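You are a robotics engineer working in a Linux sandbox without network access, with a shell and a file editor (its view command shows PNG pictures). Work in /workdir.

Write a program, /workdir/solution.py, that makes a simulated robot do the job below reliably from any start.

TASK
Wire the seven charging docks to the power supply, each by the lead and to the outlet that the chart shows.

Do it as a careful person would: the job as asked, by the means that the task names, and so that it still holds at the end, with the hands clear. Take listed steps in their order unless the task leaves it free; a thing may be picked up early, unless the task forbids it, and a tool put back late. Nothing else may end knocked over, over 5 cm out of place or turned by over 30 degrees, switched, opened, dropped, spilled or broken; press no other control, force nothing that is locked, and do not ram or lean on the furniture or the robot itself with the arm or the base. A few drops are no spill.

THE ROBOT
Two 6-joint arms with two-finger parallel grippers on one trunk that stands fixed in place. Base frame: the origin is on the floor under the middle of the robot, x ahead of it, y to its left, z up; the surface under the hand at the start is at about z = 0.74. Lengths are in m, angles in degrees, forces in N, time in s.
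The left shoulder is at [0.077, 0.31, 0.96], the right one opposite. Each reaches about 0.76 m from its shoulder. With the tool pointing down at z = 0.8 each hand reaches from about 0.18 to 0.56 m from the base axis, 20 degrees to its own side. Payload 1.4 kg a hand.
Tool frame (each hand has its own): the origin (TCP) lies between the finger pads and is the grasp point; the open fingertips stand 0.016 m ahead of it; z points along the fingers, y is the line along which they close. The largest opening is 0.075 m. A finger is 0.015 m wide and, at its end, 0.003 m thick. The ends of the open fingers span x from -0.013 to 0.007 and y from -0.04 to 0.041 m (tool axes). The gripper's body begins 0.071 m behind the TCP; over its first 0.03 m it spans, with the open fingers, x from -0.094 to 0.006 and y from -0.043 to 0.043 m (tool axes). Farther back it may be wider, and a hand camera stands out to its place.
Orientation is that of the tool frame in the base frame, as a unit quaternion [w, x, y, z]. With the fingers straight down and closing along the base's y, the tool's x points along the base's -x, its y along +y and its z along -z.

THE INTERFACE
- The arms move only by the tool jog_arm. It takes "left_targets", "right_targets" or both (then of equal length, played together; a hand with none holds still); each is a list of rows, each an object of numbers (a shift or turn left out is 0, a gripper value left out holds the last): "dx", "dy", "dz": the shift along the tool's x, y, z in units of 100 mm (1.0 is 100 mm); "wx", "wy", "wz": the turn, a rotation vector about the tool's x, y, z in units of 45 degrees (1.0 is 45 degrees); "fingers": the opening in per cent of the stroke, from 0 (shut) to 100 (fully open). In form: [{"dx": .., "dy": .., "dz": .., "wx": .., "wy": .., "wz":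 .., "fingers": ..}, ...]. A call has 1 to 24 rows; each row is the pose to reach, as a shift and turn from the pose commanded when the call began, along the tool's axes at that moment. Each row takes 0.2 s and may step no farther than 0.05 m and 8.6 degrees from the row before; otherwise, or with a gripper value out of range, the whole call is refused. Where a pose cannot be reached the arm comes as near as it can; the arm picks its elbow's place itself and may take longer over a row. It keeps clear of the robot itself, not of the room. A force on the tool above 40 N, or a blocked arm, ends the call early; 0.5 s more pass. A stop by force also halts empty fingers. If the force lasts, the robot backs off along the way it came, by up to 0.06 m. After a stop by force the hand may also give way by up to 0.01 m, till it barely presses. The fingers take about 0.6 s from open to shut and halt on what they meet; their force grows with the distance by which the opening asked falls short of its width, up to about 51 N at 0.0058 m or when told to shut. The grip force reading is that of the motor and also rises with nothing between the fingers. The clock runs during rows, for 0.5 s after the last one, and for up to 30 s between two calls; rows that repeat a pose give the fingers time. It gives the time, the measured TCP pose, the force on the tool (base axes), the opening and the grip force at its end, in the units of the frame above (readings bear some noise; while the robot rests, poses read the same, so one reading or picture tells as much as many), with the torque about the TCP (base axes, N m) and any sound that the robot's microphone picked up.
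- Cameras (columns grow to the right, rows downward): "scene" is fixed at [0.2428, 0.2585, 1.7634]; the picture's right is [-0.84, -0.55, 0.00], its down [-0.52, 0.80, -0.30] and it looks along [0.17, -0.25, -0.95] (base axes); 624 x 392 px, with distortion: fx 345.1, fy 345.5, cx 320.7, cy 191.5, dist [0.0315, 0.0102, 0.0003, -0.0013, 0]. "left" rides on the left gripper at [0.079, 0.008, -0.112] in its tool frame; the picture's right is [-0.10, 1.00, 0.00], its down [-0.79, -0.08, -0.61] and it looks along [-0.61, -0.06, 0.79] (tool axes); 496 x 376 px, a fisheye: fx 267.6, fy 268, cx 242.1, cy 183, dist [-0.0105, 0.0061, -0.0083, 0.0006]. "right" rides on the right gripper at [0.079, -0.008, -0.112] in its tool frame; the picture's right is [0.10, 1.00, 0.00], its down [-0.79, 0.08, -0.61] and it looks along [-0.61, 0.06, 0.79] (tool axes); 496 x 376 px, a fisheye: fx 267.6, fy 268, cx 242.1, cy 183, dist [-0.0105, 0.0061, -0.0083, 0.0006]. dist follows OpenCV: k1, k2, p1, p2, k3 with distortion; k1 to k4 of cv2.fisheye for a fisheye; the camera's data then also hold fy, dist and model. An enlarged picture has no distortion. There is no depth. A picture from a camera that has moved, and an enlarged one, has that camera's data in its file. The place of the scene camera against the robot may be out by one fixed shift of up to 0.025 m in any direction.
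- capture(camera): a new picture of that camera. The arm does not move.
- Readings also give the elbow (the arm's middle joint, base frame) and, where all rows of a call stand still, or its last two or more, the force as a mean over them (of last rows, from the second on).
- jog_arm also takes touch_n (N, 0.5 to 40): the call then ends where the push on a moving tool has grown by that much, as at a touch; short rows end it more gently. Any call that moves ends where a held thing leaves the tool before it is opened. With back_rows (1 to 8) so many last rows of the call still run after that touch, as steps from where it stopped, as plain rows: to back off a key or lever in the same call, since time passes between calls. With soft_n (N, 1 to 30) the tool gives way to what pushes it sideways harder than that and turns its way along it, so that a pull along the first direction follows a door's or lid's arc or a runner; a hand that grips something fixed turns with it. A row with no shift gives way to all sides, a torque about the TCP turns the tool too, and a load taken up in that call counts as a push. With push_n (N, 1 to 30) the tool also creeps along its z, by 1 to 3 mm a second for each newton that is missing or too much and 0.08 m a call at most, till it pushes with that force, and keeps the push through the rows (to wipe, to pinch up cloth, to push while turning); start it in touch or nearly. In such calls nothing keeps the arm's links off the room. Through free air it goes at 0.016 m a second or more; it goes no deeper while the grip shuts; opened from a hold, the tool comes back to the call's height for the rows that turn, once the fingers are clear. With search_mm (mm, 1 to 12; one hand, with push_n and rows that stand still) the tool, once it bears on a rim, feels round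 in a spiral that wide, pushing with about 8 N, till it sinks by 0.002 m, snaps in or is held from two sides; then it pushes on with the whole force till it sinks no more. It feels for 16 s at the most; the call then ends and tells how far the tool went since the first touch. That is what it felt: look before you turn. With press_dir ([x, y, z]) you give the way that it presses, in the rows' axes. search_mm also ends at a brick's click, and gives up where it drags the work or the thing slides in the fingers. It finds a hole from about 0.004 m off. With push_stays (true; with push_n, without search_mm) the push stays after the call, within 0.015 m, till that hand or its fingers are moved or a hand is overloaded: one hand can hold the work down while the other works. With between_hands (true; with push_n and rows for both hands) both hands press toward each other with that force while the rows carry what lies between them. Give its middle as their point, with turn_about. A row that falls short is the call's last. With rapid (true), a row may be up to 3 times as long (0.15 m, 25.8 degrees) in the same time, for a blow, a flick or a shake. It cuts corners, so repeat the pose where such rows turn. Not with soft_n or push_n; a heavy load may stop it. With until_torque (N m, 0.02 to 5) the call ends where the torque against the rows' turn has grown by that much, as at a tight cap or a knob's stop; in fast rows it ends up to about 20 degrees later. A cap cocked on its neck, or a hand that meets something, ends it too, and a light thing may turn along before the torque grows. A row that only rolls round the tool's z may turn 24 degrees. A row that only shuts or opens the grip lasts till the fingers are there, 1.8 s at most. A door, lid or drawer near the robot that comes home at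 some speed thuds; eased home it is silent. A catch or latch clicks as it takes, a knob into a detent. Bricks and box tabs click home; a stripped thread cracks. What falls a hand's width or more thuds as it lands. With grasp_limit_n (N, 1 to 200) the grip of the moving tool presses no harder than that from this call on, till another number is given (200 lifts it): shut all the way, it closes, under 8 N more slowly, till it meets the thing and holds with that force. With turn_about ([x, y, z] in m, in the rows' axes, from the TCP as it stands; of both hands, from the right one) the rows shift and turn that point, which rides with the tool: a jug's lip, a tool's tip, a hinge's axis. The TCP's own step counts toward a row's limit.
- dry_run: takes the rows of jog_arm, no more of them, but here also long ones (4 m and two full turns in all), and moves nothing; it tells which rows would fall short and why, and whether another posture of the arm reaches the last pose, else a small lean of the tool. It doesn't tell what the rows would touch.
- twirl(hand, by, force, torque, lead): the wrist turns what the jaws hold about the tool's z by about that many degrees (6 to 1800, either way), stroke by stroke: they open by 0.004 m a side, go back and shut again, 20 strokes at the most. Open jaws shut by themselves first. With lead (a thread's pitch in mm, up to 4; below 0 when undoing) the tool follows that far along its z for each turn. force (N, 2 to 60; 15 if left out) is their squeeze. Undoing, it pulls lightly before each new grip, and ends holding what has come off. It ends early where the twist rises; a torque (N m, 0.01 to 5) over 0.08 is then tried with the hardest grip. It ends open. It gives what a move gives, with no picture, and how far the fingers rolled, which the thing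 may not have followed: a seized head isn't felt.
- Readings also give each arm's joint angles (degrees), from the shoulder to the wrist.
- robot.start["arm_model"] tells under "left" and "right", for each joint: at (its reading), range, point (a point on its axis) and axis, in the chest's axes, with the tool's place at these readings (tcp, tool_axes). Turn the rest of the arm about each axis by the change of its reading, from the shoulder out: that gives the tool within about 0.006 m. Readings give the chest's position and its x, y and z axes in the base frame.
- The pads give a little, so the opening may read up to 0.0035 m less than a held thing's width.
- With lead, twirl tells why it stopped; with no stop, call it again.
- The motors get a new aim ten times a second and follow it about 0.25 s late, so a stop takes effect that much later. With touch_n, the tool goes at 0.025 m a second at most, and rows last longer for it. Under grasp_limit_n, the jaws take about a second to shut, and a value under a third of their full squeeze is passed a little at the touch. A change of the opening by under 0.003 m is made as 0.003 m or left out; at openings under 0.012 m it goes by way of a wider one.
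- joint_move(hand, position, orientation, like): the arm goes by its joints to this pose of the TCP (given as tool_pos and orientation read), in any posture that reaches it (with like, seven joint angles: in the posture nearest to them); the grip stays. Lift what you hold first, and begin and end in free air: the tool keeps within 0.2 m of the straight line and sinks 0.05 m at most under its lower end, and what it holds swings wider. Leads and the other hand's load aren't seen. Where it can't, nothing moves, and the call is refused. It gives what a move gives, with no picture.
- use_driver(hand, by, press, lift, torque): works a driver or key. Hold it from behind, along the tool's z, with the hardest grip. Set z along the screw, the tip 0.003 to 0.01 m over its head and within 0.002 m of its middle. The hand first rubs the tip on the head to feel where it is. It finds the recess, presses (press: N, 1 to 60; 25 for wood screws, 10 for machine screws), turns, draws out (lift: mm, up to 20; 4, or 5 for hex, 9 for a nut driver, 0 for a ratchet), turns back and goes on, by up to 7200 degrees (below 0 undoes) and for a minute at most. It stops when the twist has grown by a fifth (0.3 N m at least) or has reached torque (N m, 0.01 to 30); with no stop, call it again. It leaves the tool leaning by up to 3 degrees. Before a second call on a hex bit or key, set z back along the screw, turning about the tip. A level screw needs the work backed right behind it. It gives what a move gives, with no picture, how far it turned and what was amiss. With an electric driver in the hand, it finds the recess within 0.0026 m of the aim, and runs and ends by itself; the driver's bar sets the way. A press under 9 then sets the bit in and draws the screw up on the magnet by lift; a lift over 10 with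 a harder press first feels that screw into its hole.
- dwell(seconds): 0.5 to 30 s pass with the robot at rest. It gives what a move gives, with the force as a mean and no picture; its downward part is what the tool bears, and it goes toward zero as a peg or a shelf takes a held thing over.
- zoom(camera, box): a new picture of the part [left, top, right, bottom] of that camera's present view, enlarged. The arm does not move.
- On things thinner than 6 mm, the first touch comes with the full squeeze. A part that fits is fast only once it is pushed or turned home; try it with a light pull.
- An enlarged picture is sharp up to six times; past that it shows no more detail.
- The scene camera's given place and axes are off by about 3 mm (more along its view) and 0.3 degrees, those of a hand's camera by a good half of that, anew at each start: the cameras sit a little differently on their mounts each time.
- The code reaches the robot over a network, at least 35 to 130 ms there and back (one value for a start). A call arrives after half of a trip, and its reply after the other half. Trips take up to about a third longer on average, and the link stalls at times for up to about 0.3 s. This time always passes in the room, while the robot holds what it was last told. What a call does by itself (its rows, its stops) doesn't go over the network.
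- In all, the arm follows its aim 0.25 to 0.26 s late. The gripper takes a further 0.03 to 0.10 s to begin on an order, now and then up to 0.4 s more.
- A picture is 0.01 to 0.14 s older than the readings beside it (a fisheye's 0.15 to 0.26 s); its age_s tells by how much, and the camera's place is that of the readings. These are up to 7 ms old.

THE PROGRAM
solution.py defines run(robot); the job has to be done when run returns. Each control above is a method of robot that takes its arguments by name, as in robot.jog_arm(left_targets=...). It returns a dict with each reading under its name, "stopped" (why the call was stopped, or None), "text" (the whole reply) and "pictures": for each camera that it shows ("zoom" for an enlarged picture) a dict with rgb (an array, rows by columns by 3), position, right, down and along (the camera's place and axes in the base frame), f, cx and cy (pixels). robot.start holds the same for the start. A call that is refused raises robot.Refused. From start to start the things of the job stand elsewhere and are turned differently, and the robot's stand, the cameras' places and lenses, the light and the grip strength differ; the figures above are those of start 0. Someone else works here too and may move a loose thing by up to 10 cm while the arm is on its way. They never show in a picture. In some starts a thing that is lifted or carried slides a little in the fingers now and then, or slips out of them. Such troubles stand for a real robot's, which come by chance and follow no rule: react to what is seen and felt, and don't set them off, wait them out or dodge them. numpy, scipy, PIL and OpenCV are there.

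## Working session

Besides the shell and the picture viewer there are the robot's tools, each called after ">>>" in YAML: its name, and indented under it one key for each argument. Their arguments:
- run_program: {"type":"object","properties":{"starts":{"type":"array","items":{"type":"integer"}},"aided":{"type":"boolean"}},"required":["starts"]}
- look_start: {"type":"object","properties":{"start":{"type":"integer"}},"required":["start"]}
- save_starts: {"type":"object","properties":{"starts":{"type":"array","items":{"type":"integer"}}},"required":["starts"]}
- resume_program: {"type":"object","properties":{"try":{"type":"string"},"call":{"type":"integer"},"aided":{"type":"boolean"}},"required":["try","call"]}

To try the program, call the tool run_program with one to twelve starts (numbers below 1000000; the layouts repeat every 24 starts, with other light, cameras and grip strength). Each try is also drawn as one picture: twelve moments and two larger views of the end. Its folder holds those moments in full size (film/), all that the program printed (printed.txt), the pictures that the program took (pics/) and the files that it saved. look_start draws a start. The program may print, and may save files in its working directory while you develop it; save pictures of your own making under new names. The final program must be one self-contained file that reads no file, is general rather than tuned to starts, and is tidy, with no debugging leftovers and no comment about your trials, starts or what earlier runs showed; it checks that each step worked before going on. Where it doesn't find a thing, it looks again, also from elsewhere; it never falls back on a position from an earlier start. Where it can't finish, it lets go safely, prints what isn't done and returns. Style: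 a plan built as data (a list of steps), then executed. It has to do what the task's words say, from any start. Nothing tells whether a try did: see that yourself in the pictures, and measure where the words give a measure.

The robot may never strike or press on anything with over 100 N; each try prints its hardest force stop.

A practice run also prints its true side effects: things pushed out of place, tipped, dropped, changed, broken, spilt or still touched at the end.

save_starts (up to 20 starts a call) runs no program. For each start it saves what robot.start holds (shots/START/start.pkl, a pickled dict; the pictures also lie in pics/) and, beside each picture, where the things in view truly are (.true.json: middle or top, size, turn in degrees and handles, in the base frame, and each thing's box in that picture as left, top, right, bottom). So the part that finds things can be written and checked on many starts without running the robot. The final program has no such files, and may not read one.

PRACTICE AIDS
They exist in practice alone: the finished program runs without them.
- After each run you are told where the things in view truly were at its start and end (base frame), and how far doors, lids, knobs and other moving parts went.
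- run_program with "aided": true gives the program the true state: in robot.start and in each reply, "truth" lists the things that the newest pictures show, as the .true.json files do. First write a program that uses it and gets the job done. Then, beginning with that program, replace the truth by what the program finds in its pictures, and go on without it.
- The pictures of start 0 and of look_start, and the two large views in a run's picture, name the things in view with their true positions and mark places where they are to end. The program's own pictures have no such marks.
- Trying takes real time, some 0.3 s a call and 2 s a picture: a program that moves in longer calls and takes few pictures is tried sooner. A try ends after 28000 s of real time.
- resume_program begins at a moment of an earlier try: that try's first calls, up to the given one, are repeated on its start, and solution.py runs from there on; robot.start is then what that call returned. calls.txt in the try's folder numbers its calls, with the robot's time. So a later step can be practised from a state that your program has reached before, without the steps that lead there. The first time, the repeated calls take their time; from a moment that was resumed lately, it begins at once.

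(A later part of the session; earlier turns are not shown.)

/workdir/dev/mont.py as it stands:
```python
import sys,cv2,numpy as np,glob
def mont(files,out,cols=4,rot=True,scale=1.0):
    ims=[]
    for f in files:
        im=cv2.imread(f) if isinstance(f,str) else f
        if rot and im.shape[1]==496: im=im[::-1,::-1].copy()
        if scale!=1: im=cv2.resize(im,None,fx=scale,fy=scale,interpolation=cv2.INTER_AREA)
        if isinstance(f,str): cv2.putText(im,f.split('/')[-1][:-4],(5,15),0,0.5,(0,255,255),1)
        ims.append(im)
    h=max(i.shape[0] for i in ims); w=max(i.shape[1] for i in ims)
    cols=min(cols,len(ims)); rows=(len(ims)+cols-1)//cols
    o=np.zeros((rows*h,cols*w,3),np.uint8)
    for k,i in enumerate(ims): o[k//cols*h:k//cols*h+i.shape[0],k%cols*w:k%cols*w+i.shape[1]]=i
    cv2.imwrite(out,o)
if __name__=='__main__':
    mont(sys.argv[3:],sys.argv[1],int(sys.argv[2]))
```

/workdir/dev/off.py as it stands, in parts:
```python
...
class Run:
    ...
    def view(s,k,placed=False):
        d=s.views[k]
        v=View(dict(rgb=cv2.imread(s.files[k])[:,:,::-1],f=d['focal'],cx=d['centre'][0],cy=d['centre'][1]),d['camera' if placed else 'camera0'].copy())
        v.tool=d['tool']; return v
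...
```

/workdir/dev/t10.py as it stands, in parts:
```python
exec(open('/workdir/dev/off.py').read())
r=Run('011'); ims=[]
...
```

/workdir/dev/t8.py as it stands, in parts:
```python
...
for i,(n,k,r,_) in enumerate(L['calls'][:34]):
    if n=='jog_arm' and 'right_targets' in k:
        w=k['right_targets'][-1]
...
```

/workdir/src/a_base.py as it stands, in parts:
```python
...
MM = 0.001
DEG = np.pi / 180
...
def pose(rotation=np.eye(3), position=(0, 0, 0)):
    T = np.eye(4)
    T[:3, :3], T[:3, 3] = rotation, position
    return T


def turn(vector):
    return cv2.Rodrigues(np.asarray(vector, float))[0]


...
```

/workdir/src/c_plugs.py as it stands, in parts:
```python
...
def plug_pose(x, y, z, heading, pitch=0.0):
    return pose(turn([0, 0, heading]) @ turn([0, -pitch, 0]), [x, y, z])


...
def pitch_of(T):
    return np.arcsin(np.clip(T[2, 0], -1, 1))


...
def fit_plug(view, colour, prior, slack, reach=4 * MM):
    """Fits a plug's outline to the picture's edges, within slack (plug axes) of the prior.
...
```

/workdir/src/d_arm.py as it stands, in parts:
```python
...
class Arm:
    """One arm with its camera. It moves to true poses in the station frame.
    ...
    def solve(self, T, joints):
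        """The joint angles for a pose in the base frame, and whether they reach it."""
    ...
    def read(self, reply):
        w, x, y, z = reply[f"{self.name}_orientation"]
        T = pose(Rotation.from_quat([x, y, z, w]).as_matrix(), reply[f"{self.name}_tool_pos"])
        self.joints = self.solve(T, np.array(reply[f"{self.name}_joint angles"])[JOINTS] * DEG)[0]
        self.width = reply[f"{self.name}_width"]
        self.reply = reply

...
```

View /workdir/v/a.png

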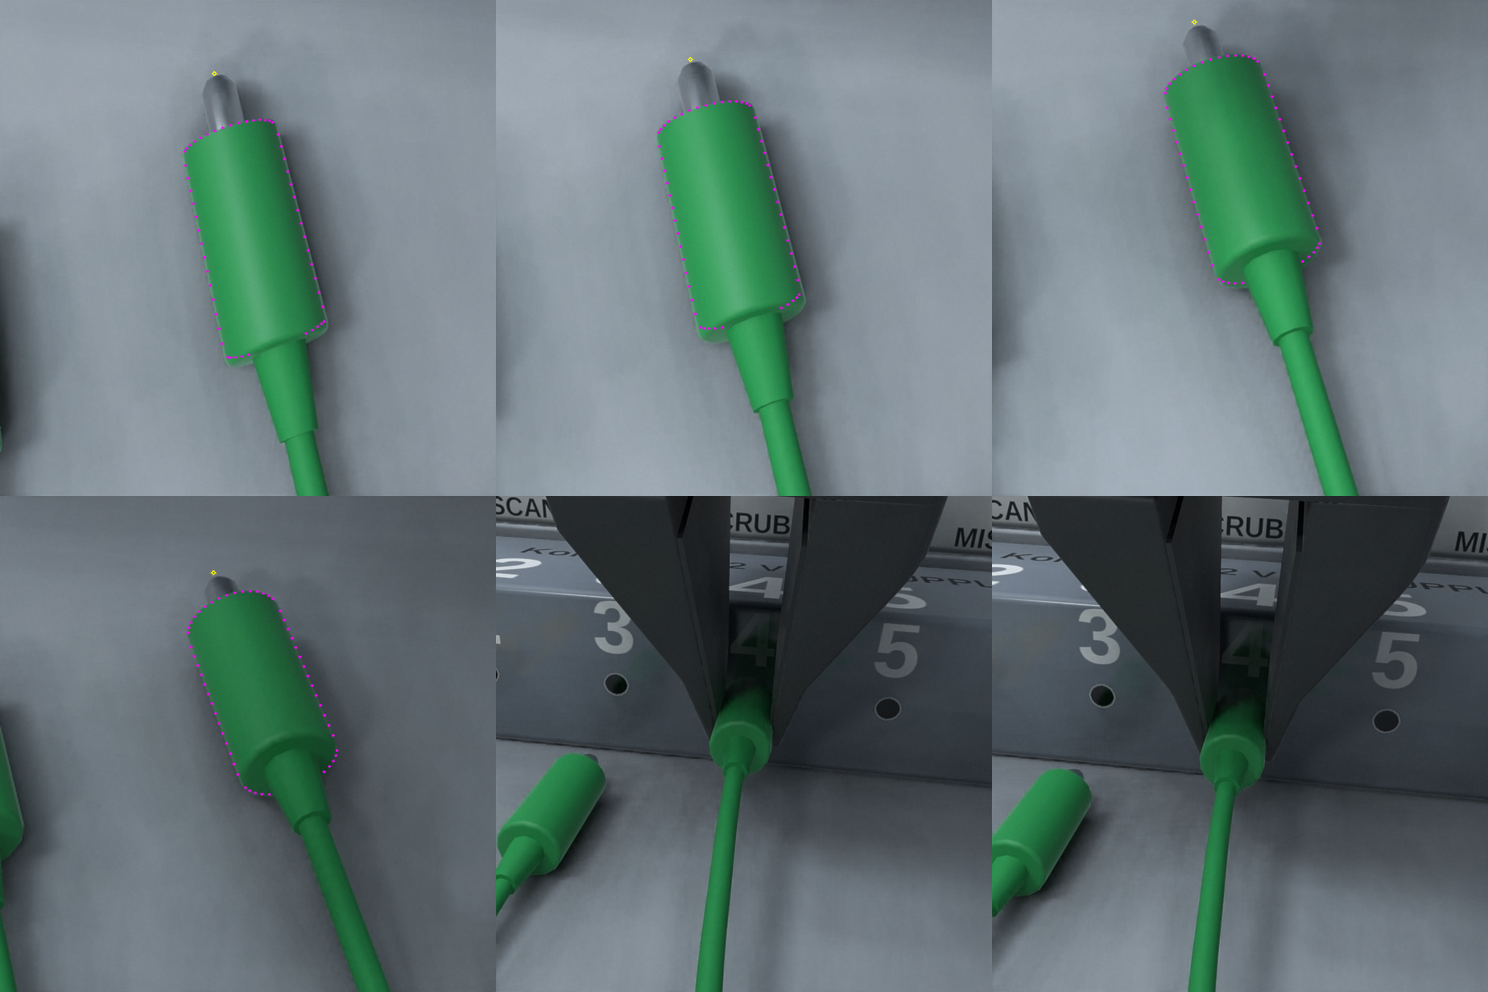

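```bash
cd /workdir && cat > dev/t11.py <<'EOF'
exec(open('/workdir/dev/off.py').read())
import json
r=Run('011')
plug=plug_pose(-0.067,-0.022,-0.0175,22.7*DEG)
for h in (14,14.5,15,15.5,16):
  HALF=h*MM; print(h)
  for k in (9,10,11,12,13):
    v=r.view(k)
    p,a=fit_plug(v,'green',plug,np.r_[10 * MM, 10 * MM, 6 * MM, 1e-6, 10 * DEG, 20 * DEG],8*MM)
    p,a=fit_plug(v,'green',p,np.r_[10 * MM, 10 * MM, 6 * MM, 1e-6, 10 * DEG, 20 * DEG],1*MM)
    print('  ',k,p[:3,3]*1000,round(pitch_of(p)/DEG,2),round(a,2))
for k in (9,10,11,12):
    n=r.views[k]['n']; j=r.calls[n-2][2]; z=json.load(open(r.files[k].replace('.png','.json')))
    print(len(r.calls[n-2][1]['right_targets']),j['right_tool_pos'],j['right_joint angles'],z, r.views[k]['tool'][:3,3])
print(r.calls[n-1][2])
EOF
python3 dev/t11.py
```

```text
14
   9 [-68.68 -22.23 -13.44] -2.17 0.89
   10 [-68.58 -15.42  -5.53] -1.54 0.87
   11 [-65.84 -20.3  -14.98] 2.18 0.87
   12 [-67.03 -22.19 -17.18] 4.91 1.0
   13 [-65.75 -21.95 -17.19] 2.3 1.0
14.5
   9 [-69.1  -22.41 -13.7 ] -2.87 1.0
   10 [-67.16 -14.8  -10.4 ] 0.96 1.0
   11 [-65.53 -20.35 -16.21] 0.45 1.0
   12 [-66.53 -22.17 -17.84] 0.71 1.0
   13 [-65.62 -21.9  -17.21] 0.22 1.0
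15
   9 [-68.83 -22.27 -16.13] 1.91 0.98
   10 [-66.17 -14.44 -13.96] 4.45 0.98
   11 [-64.9  -20.25 -17.35] -6.57 1.0
   12 [-66.31 -22.14 -18.03] -3.67 1.0
   13 [-65.48 -21.84 -17.23] -1.58 1.0
15.5
   9 [-69.74 -22.67 -14.53] -0.21 0.8
   10 [-64.78 -13.79 -18.71] 6.6 0.7
   11 [-64.87 -20.23 -17.3 ] -12.04 0.98
   12 [-66.23 -22.11 -18.05] -7.08 1.0
   13 [-65.37 -21.79 -17.24] -3.19 1.0
16
   9 [-70.26 -22.9  -14.3 ] -0.42 0.78
   10 [-63.47 -13.2  -23.22] 8.67 0.65
   11 [-64.83 -20.21 -17.28] -16.15 0.87
   12 [-66.19 -22.09 -18.03] -9.83 1.0
   13 [-65.27 -21.75 -17.24] -4.63 1.0
8 [0.479, -0.1474, 0.8355] [18.8, 54.6, 0.0, 57.5, 67.2, 91.3, 18.0] {'position': [0.3967, -0.1553, 0.9463], 'right': [-0.1102, 0.9937, -0.0211], 'down': [0.7757, 0.0992, 0.6232], 'along': [0.6214, 0.0523, -0.7818], 'f': 1152.5, 'cx': 176.1, 'cy': 962.9, 'age_s': 0.227} [-0.01 -0.02  0.07]
1 [0.45, -0.1503, 0.8231] [19.9, 48.6, 0.0, 71.5, 60.1, 92.2, 19.0] {'position': [0.3705, -0.1535, 0.9352], 'right': [-0.1116, 0.9932, -0.0339], 'down': [0.7604, 0.1073, 0.6406], 'along': [0.6398, 0.0457, -0.7672], 'f': 1241.9, 'cx': 155.9, 'cy': 818.3, 'age_s': 0.244} [-0.04 -0.02  0.06]
4 [0.4244, -0.1446, 0.8307] [22.0, 39.2, 0.0, 85.8, 51.5, 92.9, 21.4] {'position': [0.3362, -0.1513, 0.9358], 'right': [-0.1042, 0.994, -0.0316], 'down': [0.7361, 0.0985, 0.6697], 'along': [0.6689, 0.0466, -0.742], 'f': 1434.5, 'cx': 215.3, 'cy': 766.7, 'age_s': 0.247} [-0.07 -0.02  0.07]
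4 [0.3738, -0.1446, 0.8338] [25.8, 25.9, 0.0, 106.1, 40.3, 95.3, 25.0] {'position': [0.2763, -0.1515, 0.9311], 'right': [-0.1011, 0.994, -0.0419], 'down': [0.6761, 0.0996, 0.7301], 'along': [0.7299, 0.0454, -0.682], 'f': 1578.1, 'cx': 235.7, 'cy': 543.1, 'age_s': 0.241} [-0.12 -0.02  0.07]
{'stopped': None, 'text': '5.90 times; it has an f, cx and cy of its own', '5.90 times; it has an f, cx and cy of its own': ''}
```

```bash
cd /workdir && cat > dev/t12.py <<'EOF'
exec(open('/workdir/dev/off.py').read())
r=Run('011')
class Rb: start=pickle.load(open('shots/16/start.pkl','rb'))
a=Arm(Rb,'right'); print(a.limits/DEG)
Tc=a.command; 
for i,(n,k,rep,_) in enumerate(r.calls[:130]):
    if n=='jog_arm' and 'right_targets' in k:
        w=k['right_targets'][-1]; q0=a.joints
        Tc=Tc@pose(turn(np.array([w['wx'],w['wy'],w['wz']])*np.pi/4),np.array([w['dx'],w['dy'],w['dz']])/10)
        a.read(rep); e=a.solve(Tc,a.joints)[0]-a.joints
        print(i+1,len(k['right_targets']),'dq',(a.joints-q0)/DEG,'e',e/DEG)
EOF
python3 dev/t12.py | cut -c1-140
```

```text
[[-148.  -88.    2.  -88.    2. -118.]
 [ 173.  118.  175.   88.  178.  118.]]
2 8 dq [ 32.81  11.93  -0.69 -30.64  15.4   30.11] e [ 0.53  1.14 -0.87 -1.18  1.24  0.78]
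4 5 dq [ -9.19  -0.51  16.51 -29.21  -5.43 -23.47] e [-0.49  1.03  0.91 -1.69 -0.82 -1.17]
6 7 dq [-10.74  12.85 -14.68  17.33   1.19  14.52] e [-0.5   1.14 -1.3   1.21  0.42  0.66]
8 8 dq [-16.05 -17.22  25.28 -24.13 -16.32 -37.2 ] e [-0.28 -0.69  0.69 -1.23 -0.78 -0.96]
10 7 dq [ -7.68   5.66 -21.82  35.15  -6.72 -28.55] e [-0.48  1.08 -1.23  1.02 -0.46 -0.84]
12 9 dq [15.58 -1.54 -3.72 11.46 14.86 48.1 ] e [ 0.32  0.9  -1.    0.86  0.84  1.01]
14 7 dq [  5.73   0.28  19.93 -43.96   7.81   3.99] e [ 0.4   0.92  0.92 -1.68  1.07  0.43]
16 4 dq [  8.94  10.37 -13.91   8.96   3.02   8.28] e [ 0.66  1.11 -1.25  1.33  1.15  1.13]
18 6 dq [ 7.65 -9.39 -3.17 27.81 -4.68 10.2 ] e [ 0.44 -1.15 -0.88  0.96 -0.49  0.59]
20 8 dq [-14.63  41.58 -51.46  20.25  -7.33 -14.02] e [-0.39  1.97 -2.15  1.49 -0.54 -0.79]
22 1 dq [ 1.17 -5.89 13.83 -7.    0.9   0.95] e [ 0.53 -2.56  0.86 -3.26  1.18  0.95]
24 4 dq [ 2.08 -9.49 14.34 -8.68  0.69  2.44] e [ 0.35 -1.76  1.06 -0.82  0.69  0.47]
26 4 dq [  3.82 -13.2   20.2  -11.01   2.36   3.56] e [ 0.33 -1.74  1.32 -1.36  0.65  0.42]
28 10 dq [ -1.57   1.31  17.02 -38.7   -3.83 -23.95] e [-0.17  0.64  1.16 -1.33 -0.67 -0.14]
30 6 dq [-0.44  5.58 -0.91 -5.73 -0.04 -0.63] e [-0.65  1.48 -0.93 -1.61 -0.59 -0.79]
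31 2 dq [-0.02  0.33 -0.31 -0.58 -0.52 -0.14] e [-0.63  1.15 -0.61 -1.02 -0.07 -0.64]
32 7 dq [ -0.1  -10.07  -2.84  12.68  -0.07  -0.34] e [-0.41 -1.2  -1.48  1.25 -0.59 -0.55]
34 11 dq [  3.64  13.92 -11.43   1.88  12.3   22.86] e [-0.55  1.17 -1.09  0.85 -0.15 -0.56]
36 8 dq [-0.86  0.91 -1.95  0.94  0.11 -0.78] e [-0.36  1.4  -1.35  0.83 -0.36 -0.29]
37 1 dq [ 0.2  -0.03  0.65 -0.91 -0.02  0.17] e [ 0.15  0.03  1.15 -1.7  -0.46  0.51]
39 7 dq [-0.68  1.34 -2.82  2.21 -0.44 -0.13] e [-0.29  1.24 -1.1   0.2  -0.08 -0.6 ]
41 2 dq [ 0.05 -0.03  0.05 -0.31  0.17  0.09] e [-0.31  0.29 -1.17 -3.72  1.38 -0.18]
43 3 dq [ 0.51 -0.22  2.37  1.78 -0.21 -0.15] e [ 0.35 -0.85  0.73  0.31 -0.67  0.36]
44 6 dq [ 0.49 -2.13  2.37 -4.29  0.84  0.75] e [ 0.36 -1.37  0.78 -1.13  0.83  0.63]
45 8 dq [-0.12  1.43 -3.34  2.32  0.07  0.15] e [-0.59  1.26 -0.87  0.07 -0.67 -0.88]
46 1 dq [-0.83  0.01 -0.07  0.08 -1.46 -0.73] e [-0.45 -0.01  0.07 -0.08 -1.02 -0.53]
47 1 dq [ 0.09 -0.09  0.14 -0.03 -0.51 -0.03] e [-0.09  0.09 -0.14  0.78 -0.83  0.03]
49 7 dq [ 0.26  0.99 -1.25 -0.12  1.53 -0.01] e [ 0.12  1.42 -1.44 -1.55  0.83  0.03]
51 2 dq [-0.3  -0.07 -0.06 -0.   -0.01  0.04] e [-0.23  0.5  -1.56 -3.47  1.23 -0.04]
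53 3 dq [ 0.27 -0.2   2.88  1.65 -0.84 -0.1 ] e [ 0.68 -0.67 -0.17  0.95 -0.22  0.45]
54 7 dq [ 0.7  -1.87  1.51 -3.67  1.21  0.54] e [ 0.48 -1.45  0.75 -1.23  0.92  0.93]
55 8 dq [-0.75  1.08 -2.15  0.73 -0.73 -0.62] e [-0.45  1.2  -1.29  0.85 -0.34 -0.39]
56 1 dq [ 0.1  -0.05 -0.05 -0.42  0.3   0.09] e [-0.1   0.05  0.05 -1.34  0.97 -0.09]
57 1 dq [ 0.09 -0.06  0.15  0.01  0.24  0.04] e [-0.09  0.06 -0.15  1.2   0.92 -0.04]
58 1 dq [ 0.09 -0.   -0.04  0.68  0.24 -0.  ] e [-0.09  0.    0.04  0.53  0.88  0.  ]
60 7 dq [-0.63  1.12 -2.18  1.11 -0.8  -0.33] e [-0.53  1.23 -1.09  0.3  -0.38 -0.52]
62 2 dq [ 0.04  0.02 -0.16 -0.03  0.24  0.08] e [-0.5   0.22 -1.07 -3.8   1.18 -0.09]
64 3 dq [ 0.47 -0.27  2.8   1.66 -0.31 -0.02] e [ 0.19 -0.87  0.41  0.57 -0.76  0.32]
65 7 dq [ 0.25 -2.05  2.25 -4.18  0.75  0.78] e [ 0.44 -1.47  0.58 -1.05  0.88  0.56]
66 8 dq [-0.25  1.16 -3.25  1.73 -0.25 -0.36] e [-0.41  1.23 -1.12  0.77 -0.53 -0.43]
68 6 dq [-0.41  1.51 -2.17  1.75 -0.18 -0.24] e [-0.42  0.77 -0.81 -0.22 -0.52 -0.56]
70 2 dq [-0.   -0.14 -0.13 -0.2   0.13  0.15] e [-0.37 -0.07 -0.84 -4.15  1.13 -0.23]
72 3 dq [ 0.33 -0.35  3.04  1.02 -0.79 -0.12] e [ 0.47 -1.1   0.39  0.86 -0.34  0.28]
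73 7 dq [ 0.59 -2.2   2.09 -4.    1.28  0.76] e [ 0.38 -1.54  0.72 -0.92  0.77  0.55]
74 8 dq [-0.5   1.7  -2.68  0.84 -0.59 -0.5 ] e [-0.39  1.14 -1.12  0.82 -0.35 -0.43]
76 6 dq [-0.39  0.77 -2.16  1.92  0.03 -0.45] e [-0.42  1.38 -0.82 -0.32 -0.01 -0.36]
78 2 dq [-0.02 -0.03 -0.04 -0.15  0.14  0.15] e [-0.36  0.43 -0.96 -4.29  1.06 -0.06]
80 3 dq [ 0.54 -0.23  2.92  0.75 -0.57  0.03] e [ 0.26 -0.67  0.4   0.96 -0.63  0.3 ]
81 6 dq [ 0.18 -1.7   2.22 -4.24  0.73  0.75] e [ 0.57 -1.62  0.59 -0.59  1.04  0.58]
82 9 dq [-0.    1.13 -3.49  2.54 -0.14 -0.18] e [-0.37  1.15 -0.98  0.53 -0.33 -0.41]
84 6 dq [-0.37  0.97 -1.75  0.89  0.   -0.36] e [-0.42  1.2  -1.07  0.31 -0.03 -0.44]
86 2 dq [ 0.01  0.02 -0.08 -0.09  0.22  0.06] e [-0.42  0.22 -1.21 -3.67  0.97 -0.07]
88 3 dq [ 0.3  -0.14  2.53  1.95 -0.84 -0.05] e [ 0.46 -0.97  0.53  0.45 -0.48  0.38]
89 7 dq [ 0.58 -2.    2.17 -4.31  1.22  0.87] e [ 0.38 -1.63  0.78 -1.05  0.72  0.53]
90 8 dq [-0.89  0.59 -2.02  1.07 -0.46 -0.94] e [-0.61  1.31 -1.04  0.45 -0.69 -0.54]
91 1 dq [-0.6   0.   -0.07  0.14 -1.03 -0.23] e [-0.56 -0.    0.07  0.57 -1.05 -0.57]
92 1 dq [ 0.04 -0.    0.02  0.11 -0.55  0.06] e [-0.04  0.   -0.02  0.67 -0.54 -0.06]
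93 1 dq [ 0.08  0.   -0.02  0.12  0.24  0.04] e [-0.08 -0.    0.02 -0.09  0.93 -0.04]
94 1 dq [-0.06 -0.07  0.14 -0.14  0.12 -0.1 ] e [ 0.06  0.07 -0.14  0.12  1.    0.1 ]
96 7 dq [-0.2   1.3  -2.    0.59  0.61 -0.11] e [-0.4   1.17 -0.97  0.31  1.11 -0.66]
98 2 dq [ 0.15 -0.03 -0.09 -0.13 -0.22  0.05] e [-0.43  0.21 -1.14 -3.61  1.58 -0.22]
100 3 dq [ 0.36 -0.32  2.47  2.08 -0.22 -0.04] e [ 0.36 -0.84  0.67  0.5  -0.44  0.22]
101 6 dq [ 0.42 -2.03  2.45 -4.42  1.01  0.67] e [ 0.44 -1.46  0.63 -0.96  0.99  0.57]
102 8 dq [-0.21  1.38 -3.69  2.21 -0.22 -0.29] e [-0.37  0.96 -0.7   0.5  -0.5  -0.36]
104 5 dq [-0.32  0.53 -0.79 -0.    0.06 -0.37] e [-0.44  1.39 -1.66  1.21 -0.1  -0.33]
106 2 dq [-0.05  0.01 -0.13  0.03  0.07  0.16] e [-0.33  0.44 -1.91 -2.84  1.03 -0.06]
108 3 dq [ 0.41 -0.14  1.72  2.8  -0.78  0.04] e [ 0.43 -0.71  0.64  0.59 -0.46  0.29]
109 6 dq [ 0.34 -1.87  2.2  -4.01  0.85  0.66] e [ 0.59 -1.54  0.86 -1.28  1.14  0.65]
110 8 dq [-0.38  1.9  -2.24 -0.09 -0.41 -0.46] e [-0.31  1.14 -1.12  0.83 -0.23 -0.33]
111 1 dq [ 0.1  -0.08 -0.09 -0.1   0.31  0.11] e [-0.1   0.08  0.09 -1.55  0.72 -0.11]
112 1 dq [ 0.11  0.03 -0.13  0.7  -0.13 -0.02] e [-0.11 -0.03  0.13  0.35 -0.49  0.02]
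113 1 dq [-0.05 -0.05  0.12 -0.13  0.15  0.03] e [ 0.05  0.05 -0.12 -1.36  0.91 -0.03]
115 7 dq [-0.42  0.74 -1.99  1.28 -0.17 -0.61] e [-0.44  1.53 -0.98 -0.17 -0.47 -0.18]
117 2 dq [-0.03  0.02 -0.09 -0.21  0.19  0.25] e [-0.4   0.57 -1.21 -3.97  1.02 -0.04]
119 3 dq [ 0.26 -0.38  2.69  1.49 -0.85 -0.16] e [ 0.51 -0.32  0.38  0.77 -0.39  0.51]
120 6 dq [ 0.73 -1.36  1.88 -3.97  1.31  0.97] e [ 0.28 -1.65  0.91 -1.18  0.69  0.56]
121 8 dq [-0.07  0.9  -3.02  1.81 -0.06  0.26] e [-0.46  1.23 -1.17  0.72 -0.68 -0.7 ]
123 6 dq [-0.37  1.1  -1.95  1.13 -0.25 -0.51] e [-0.55  1.2  -1.17  0.41 -0.69 -0.7 ]
125 2 dq [-0.05  0.02 -0.12 -0.01  0.05  0.05] e [-0.48  0.22 -1.31 -3.6   1.03 -0.26]
127 3 dq [ 0.36 -0.11  2.79  1.32 -0.8  -0.04] e [ 0.34 -0.99  0.17  1.23 -0.47  0.18]
128 7 dq [ 0.51 -2.08  1.77 -3.3   1.34  0.84] e [ 0.33 -1.58  0.82 -1.34  0.61  0.37]
129 8 dq [-1.5   0.46 -1.46  0.19 -1.17 -1.33] e [-0.31  1.33 -1.24  0.79 -0.3  -0.61]
130 1 dq [ 0.13  0.02 -0.05  0.09  0.13 -0.02] e [-0.13 -0.02  0.05  0.81 -0.73  0.02]
```

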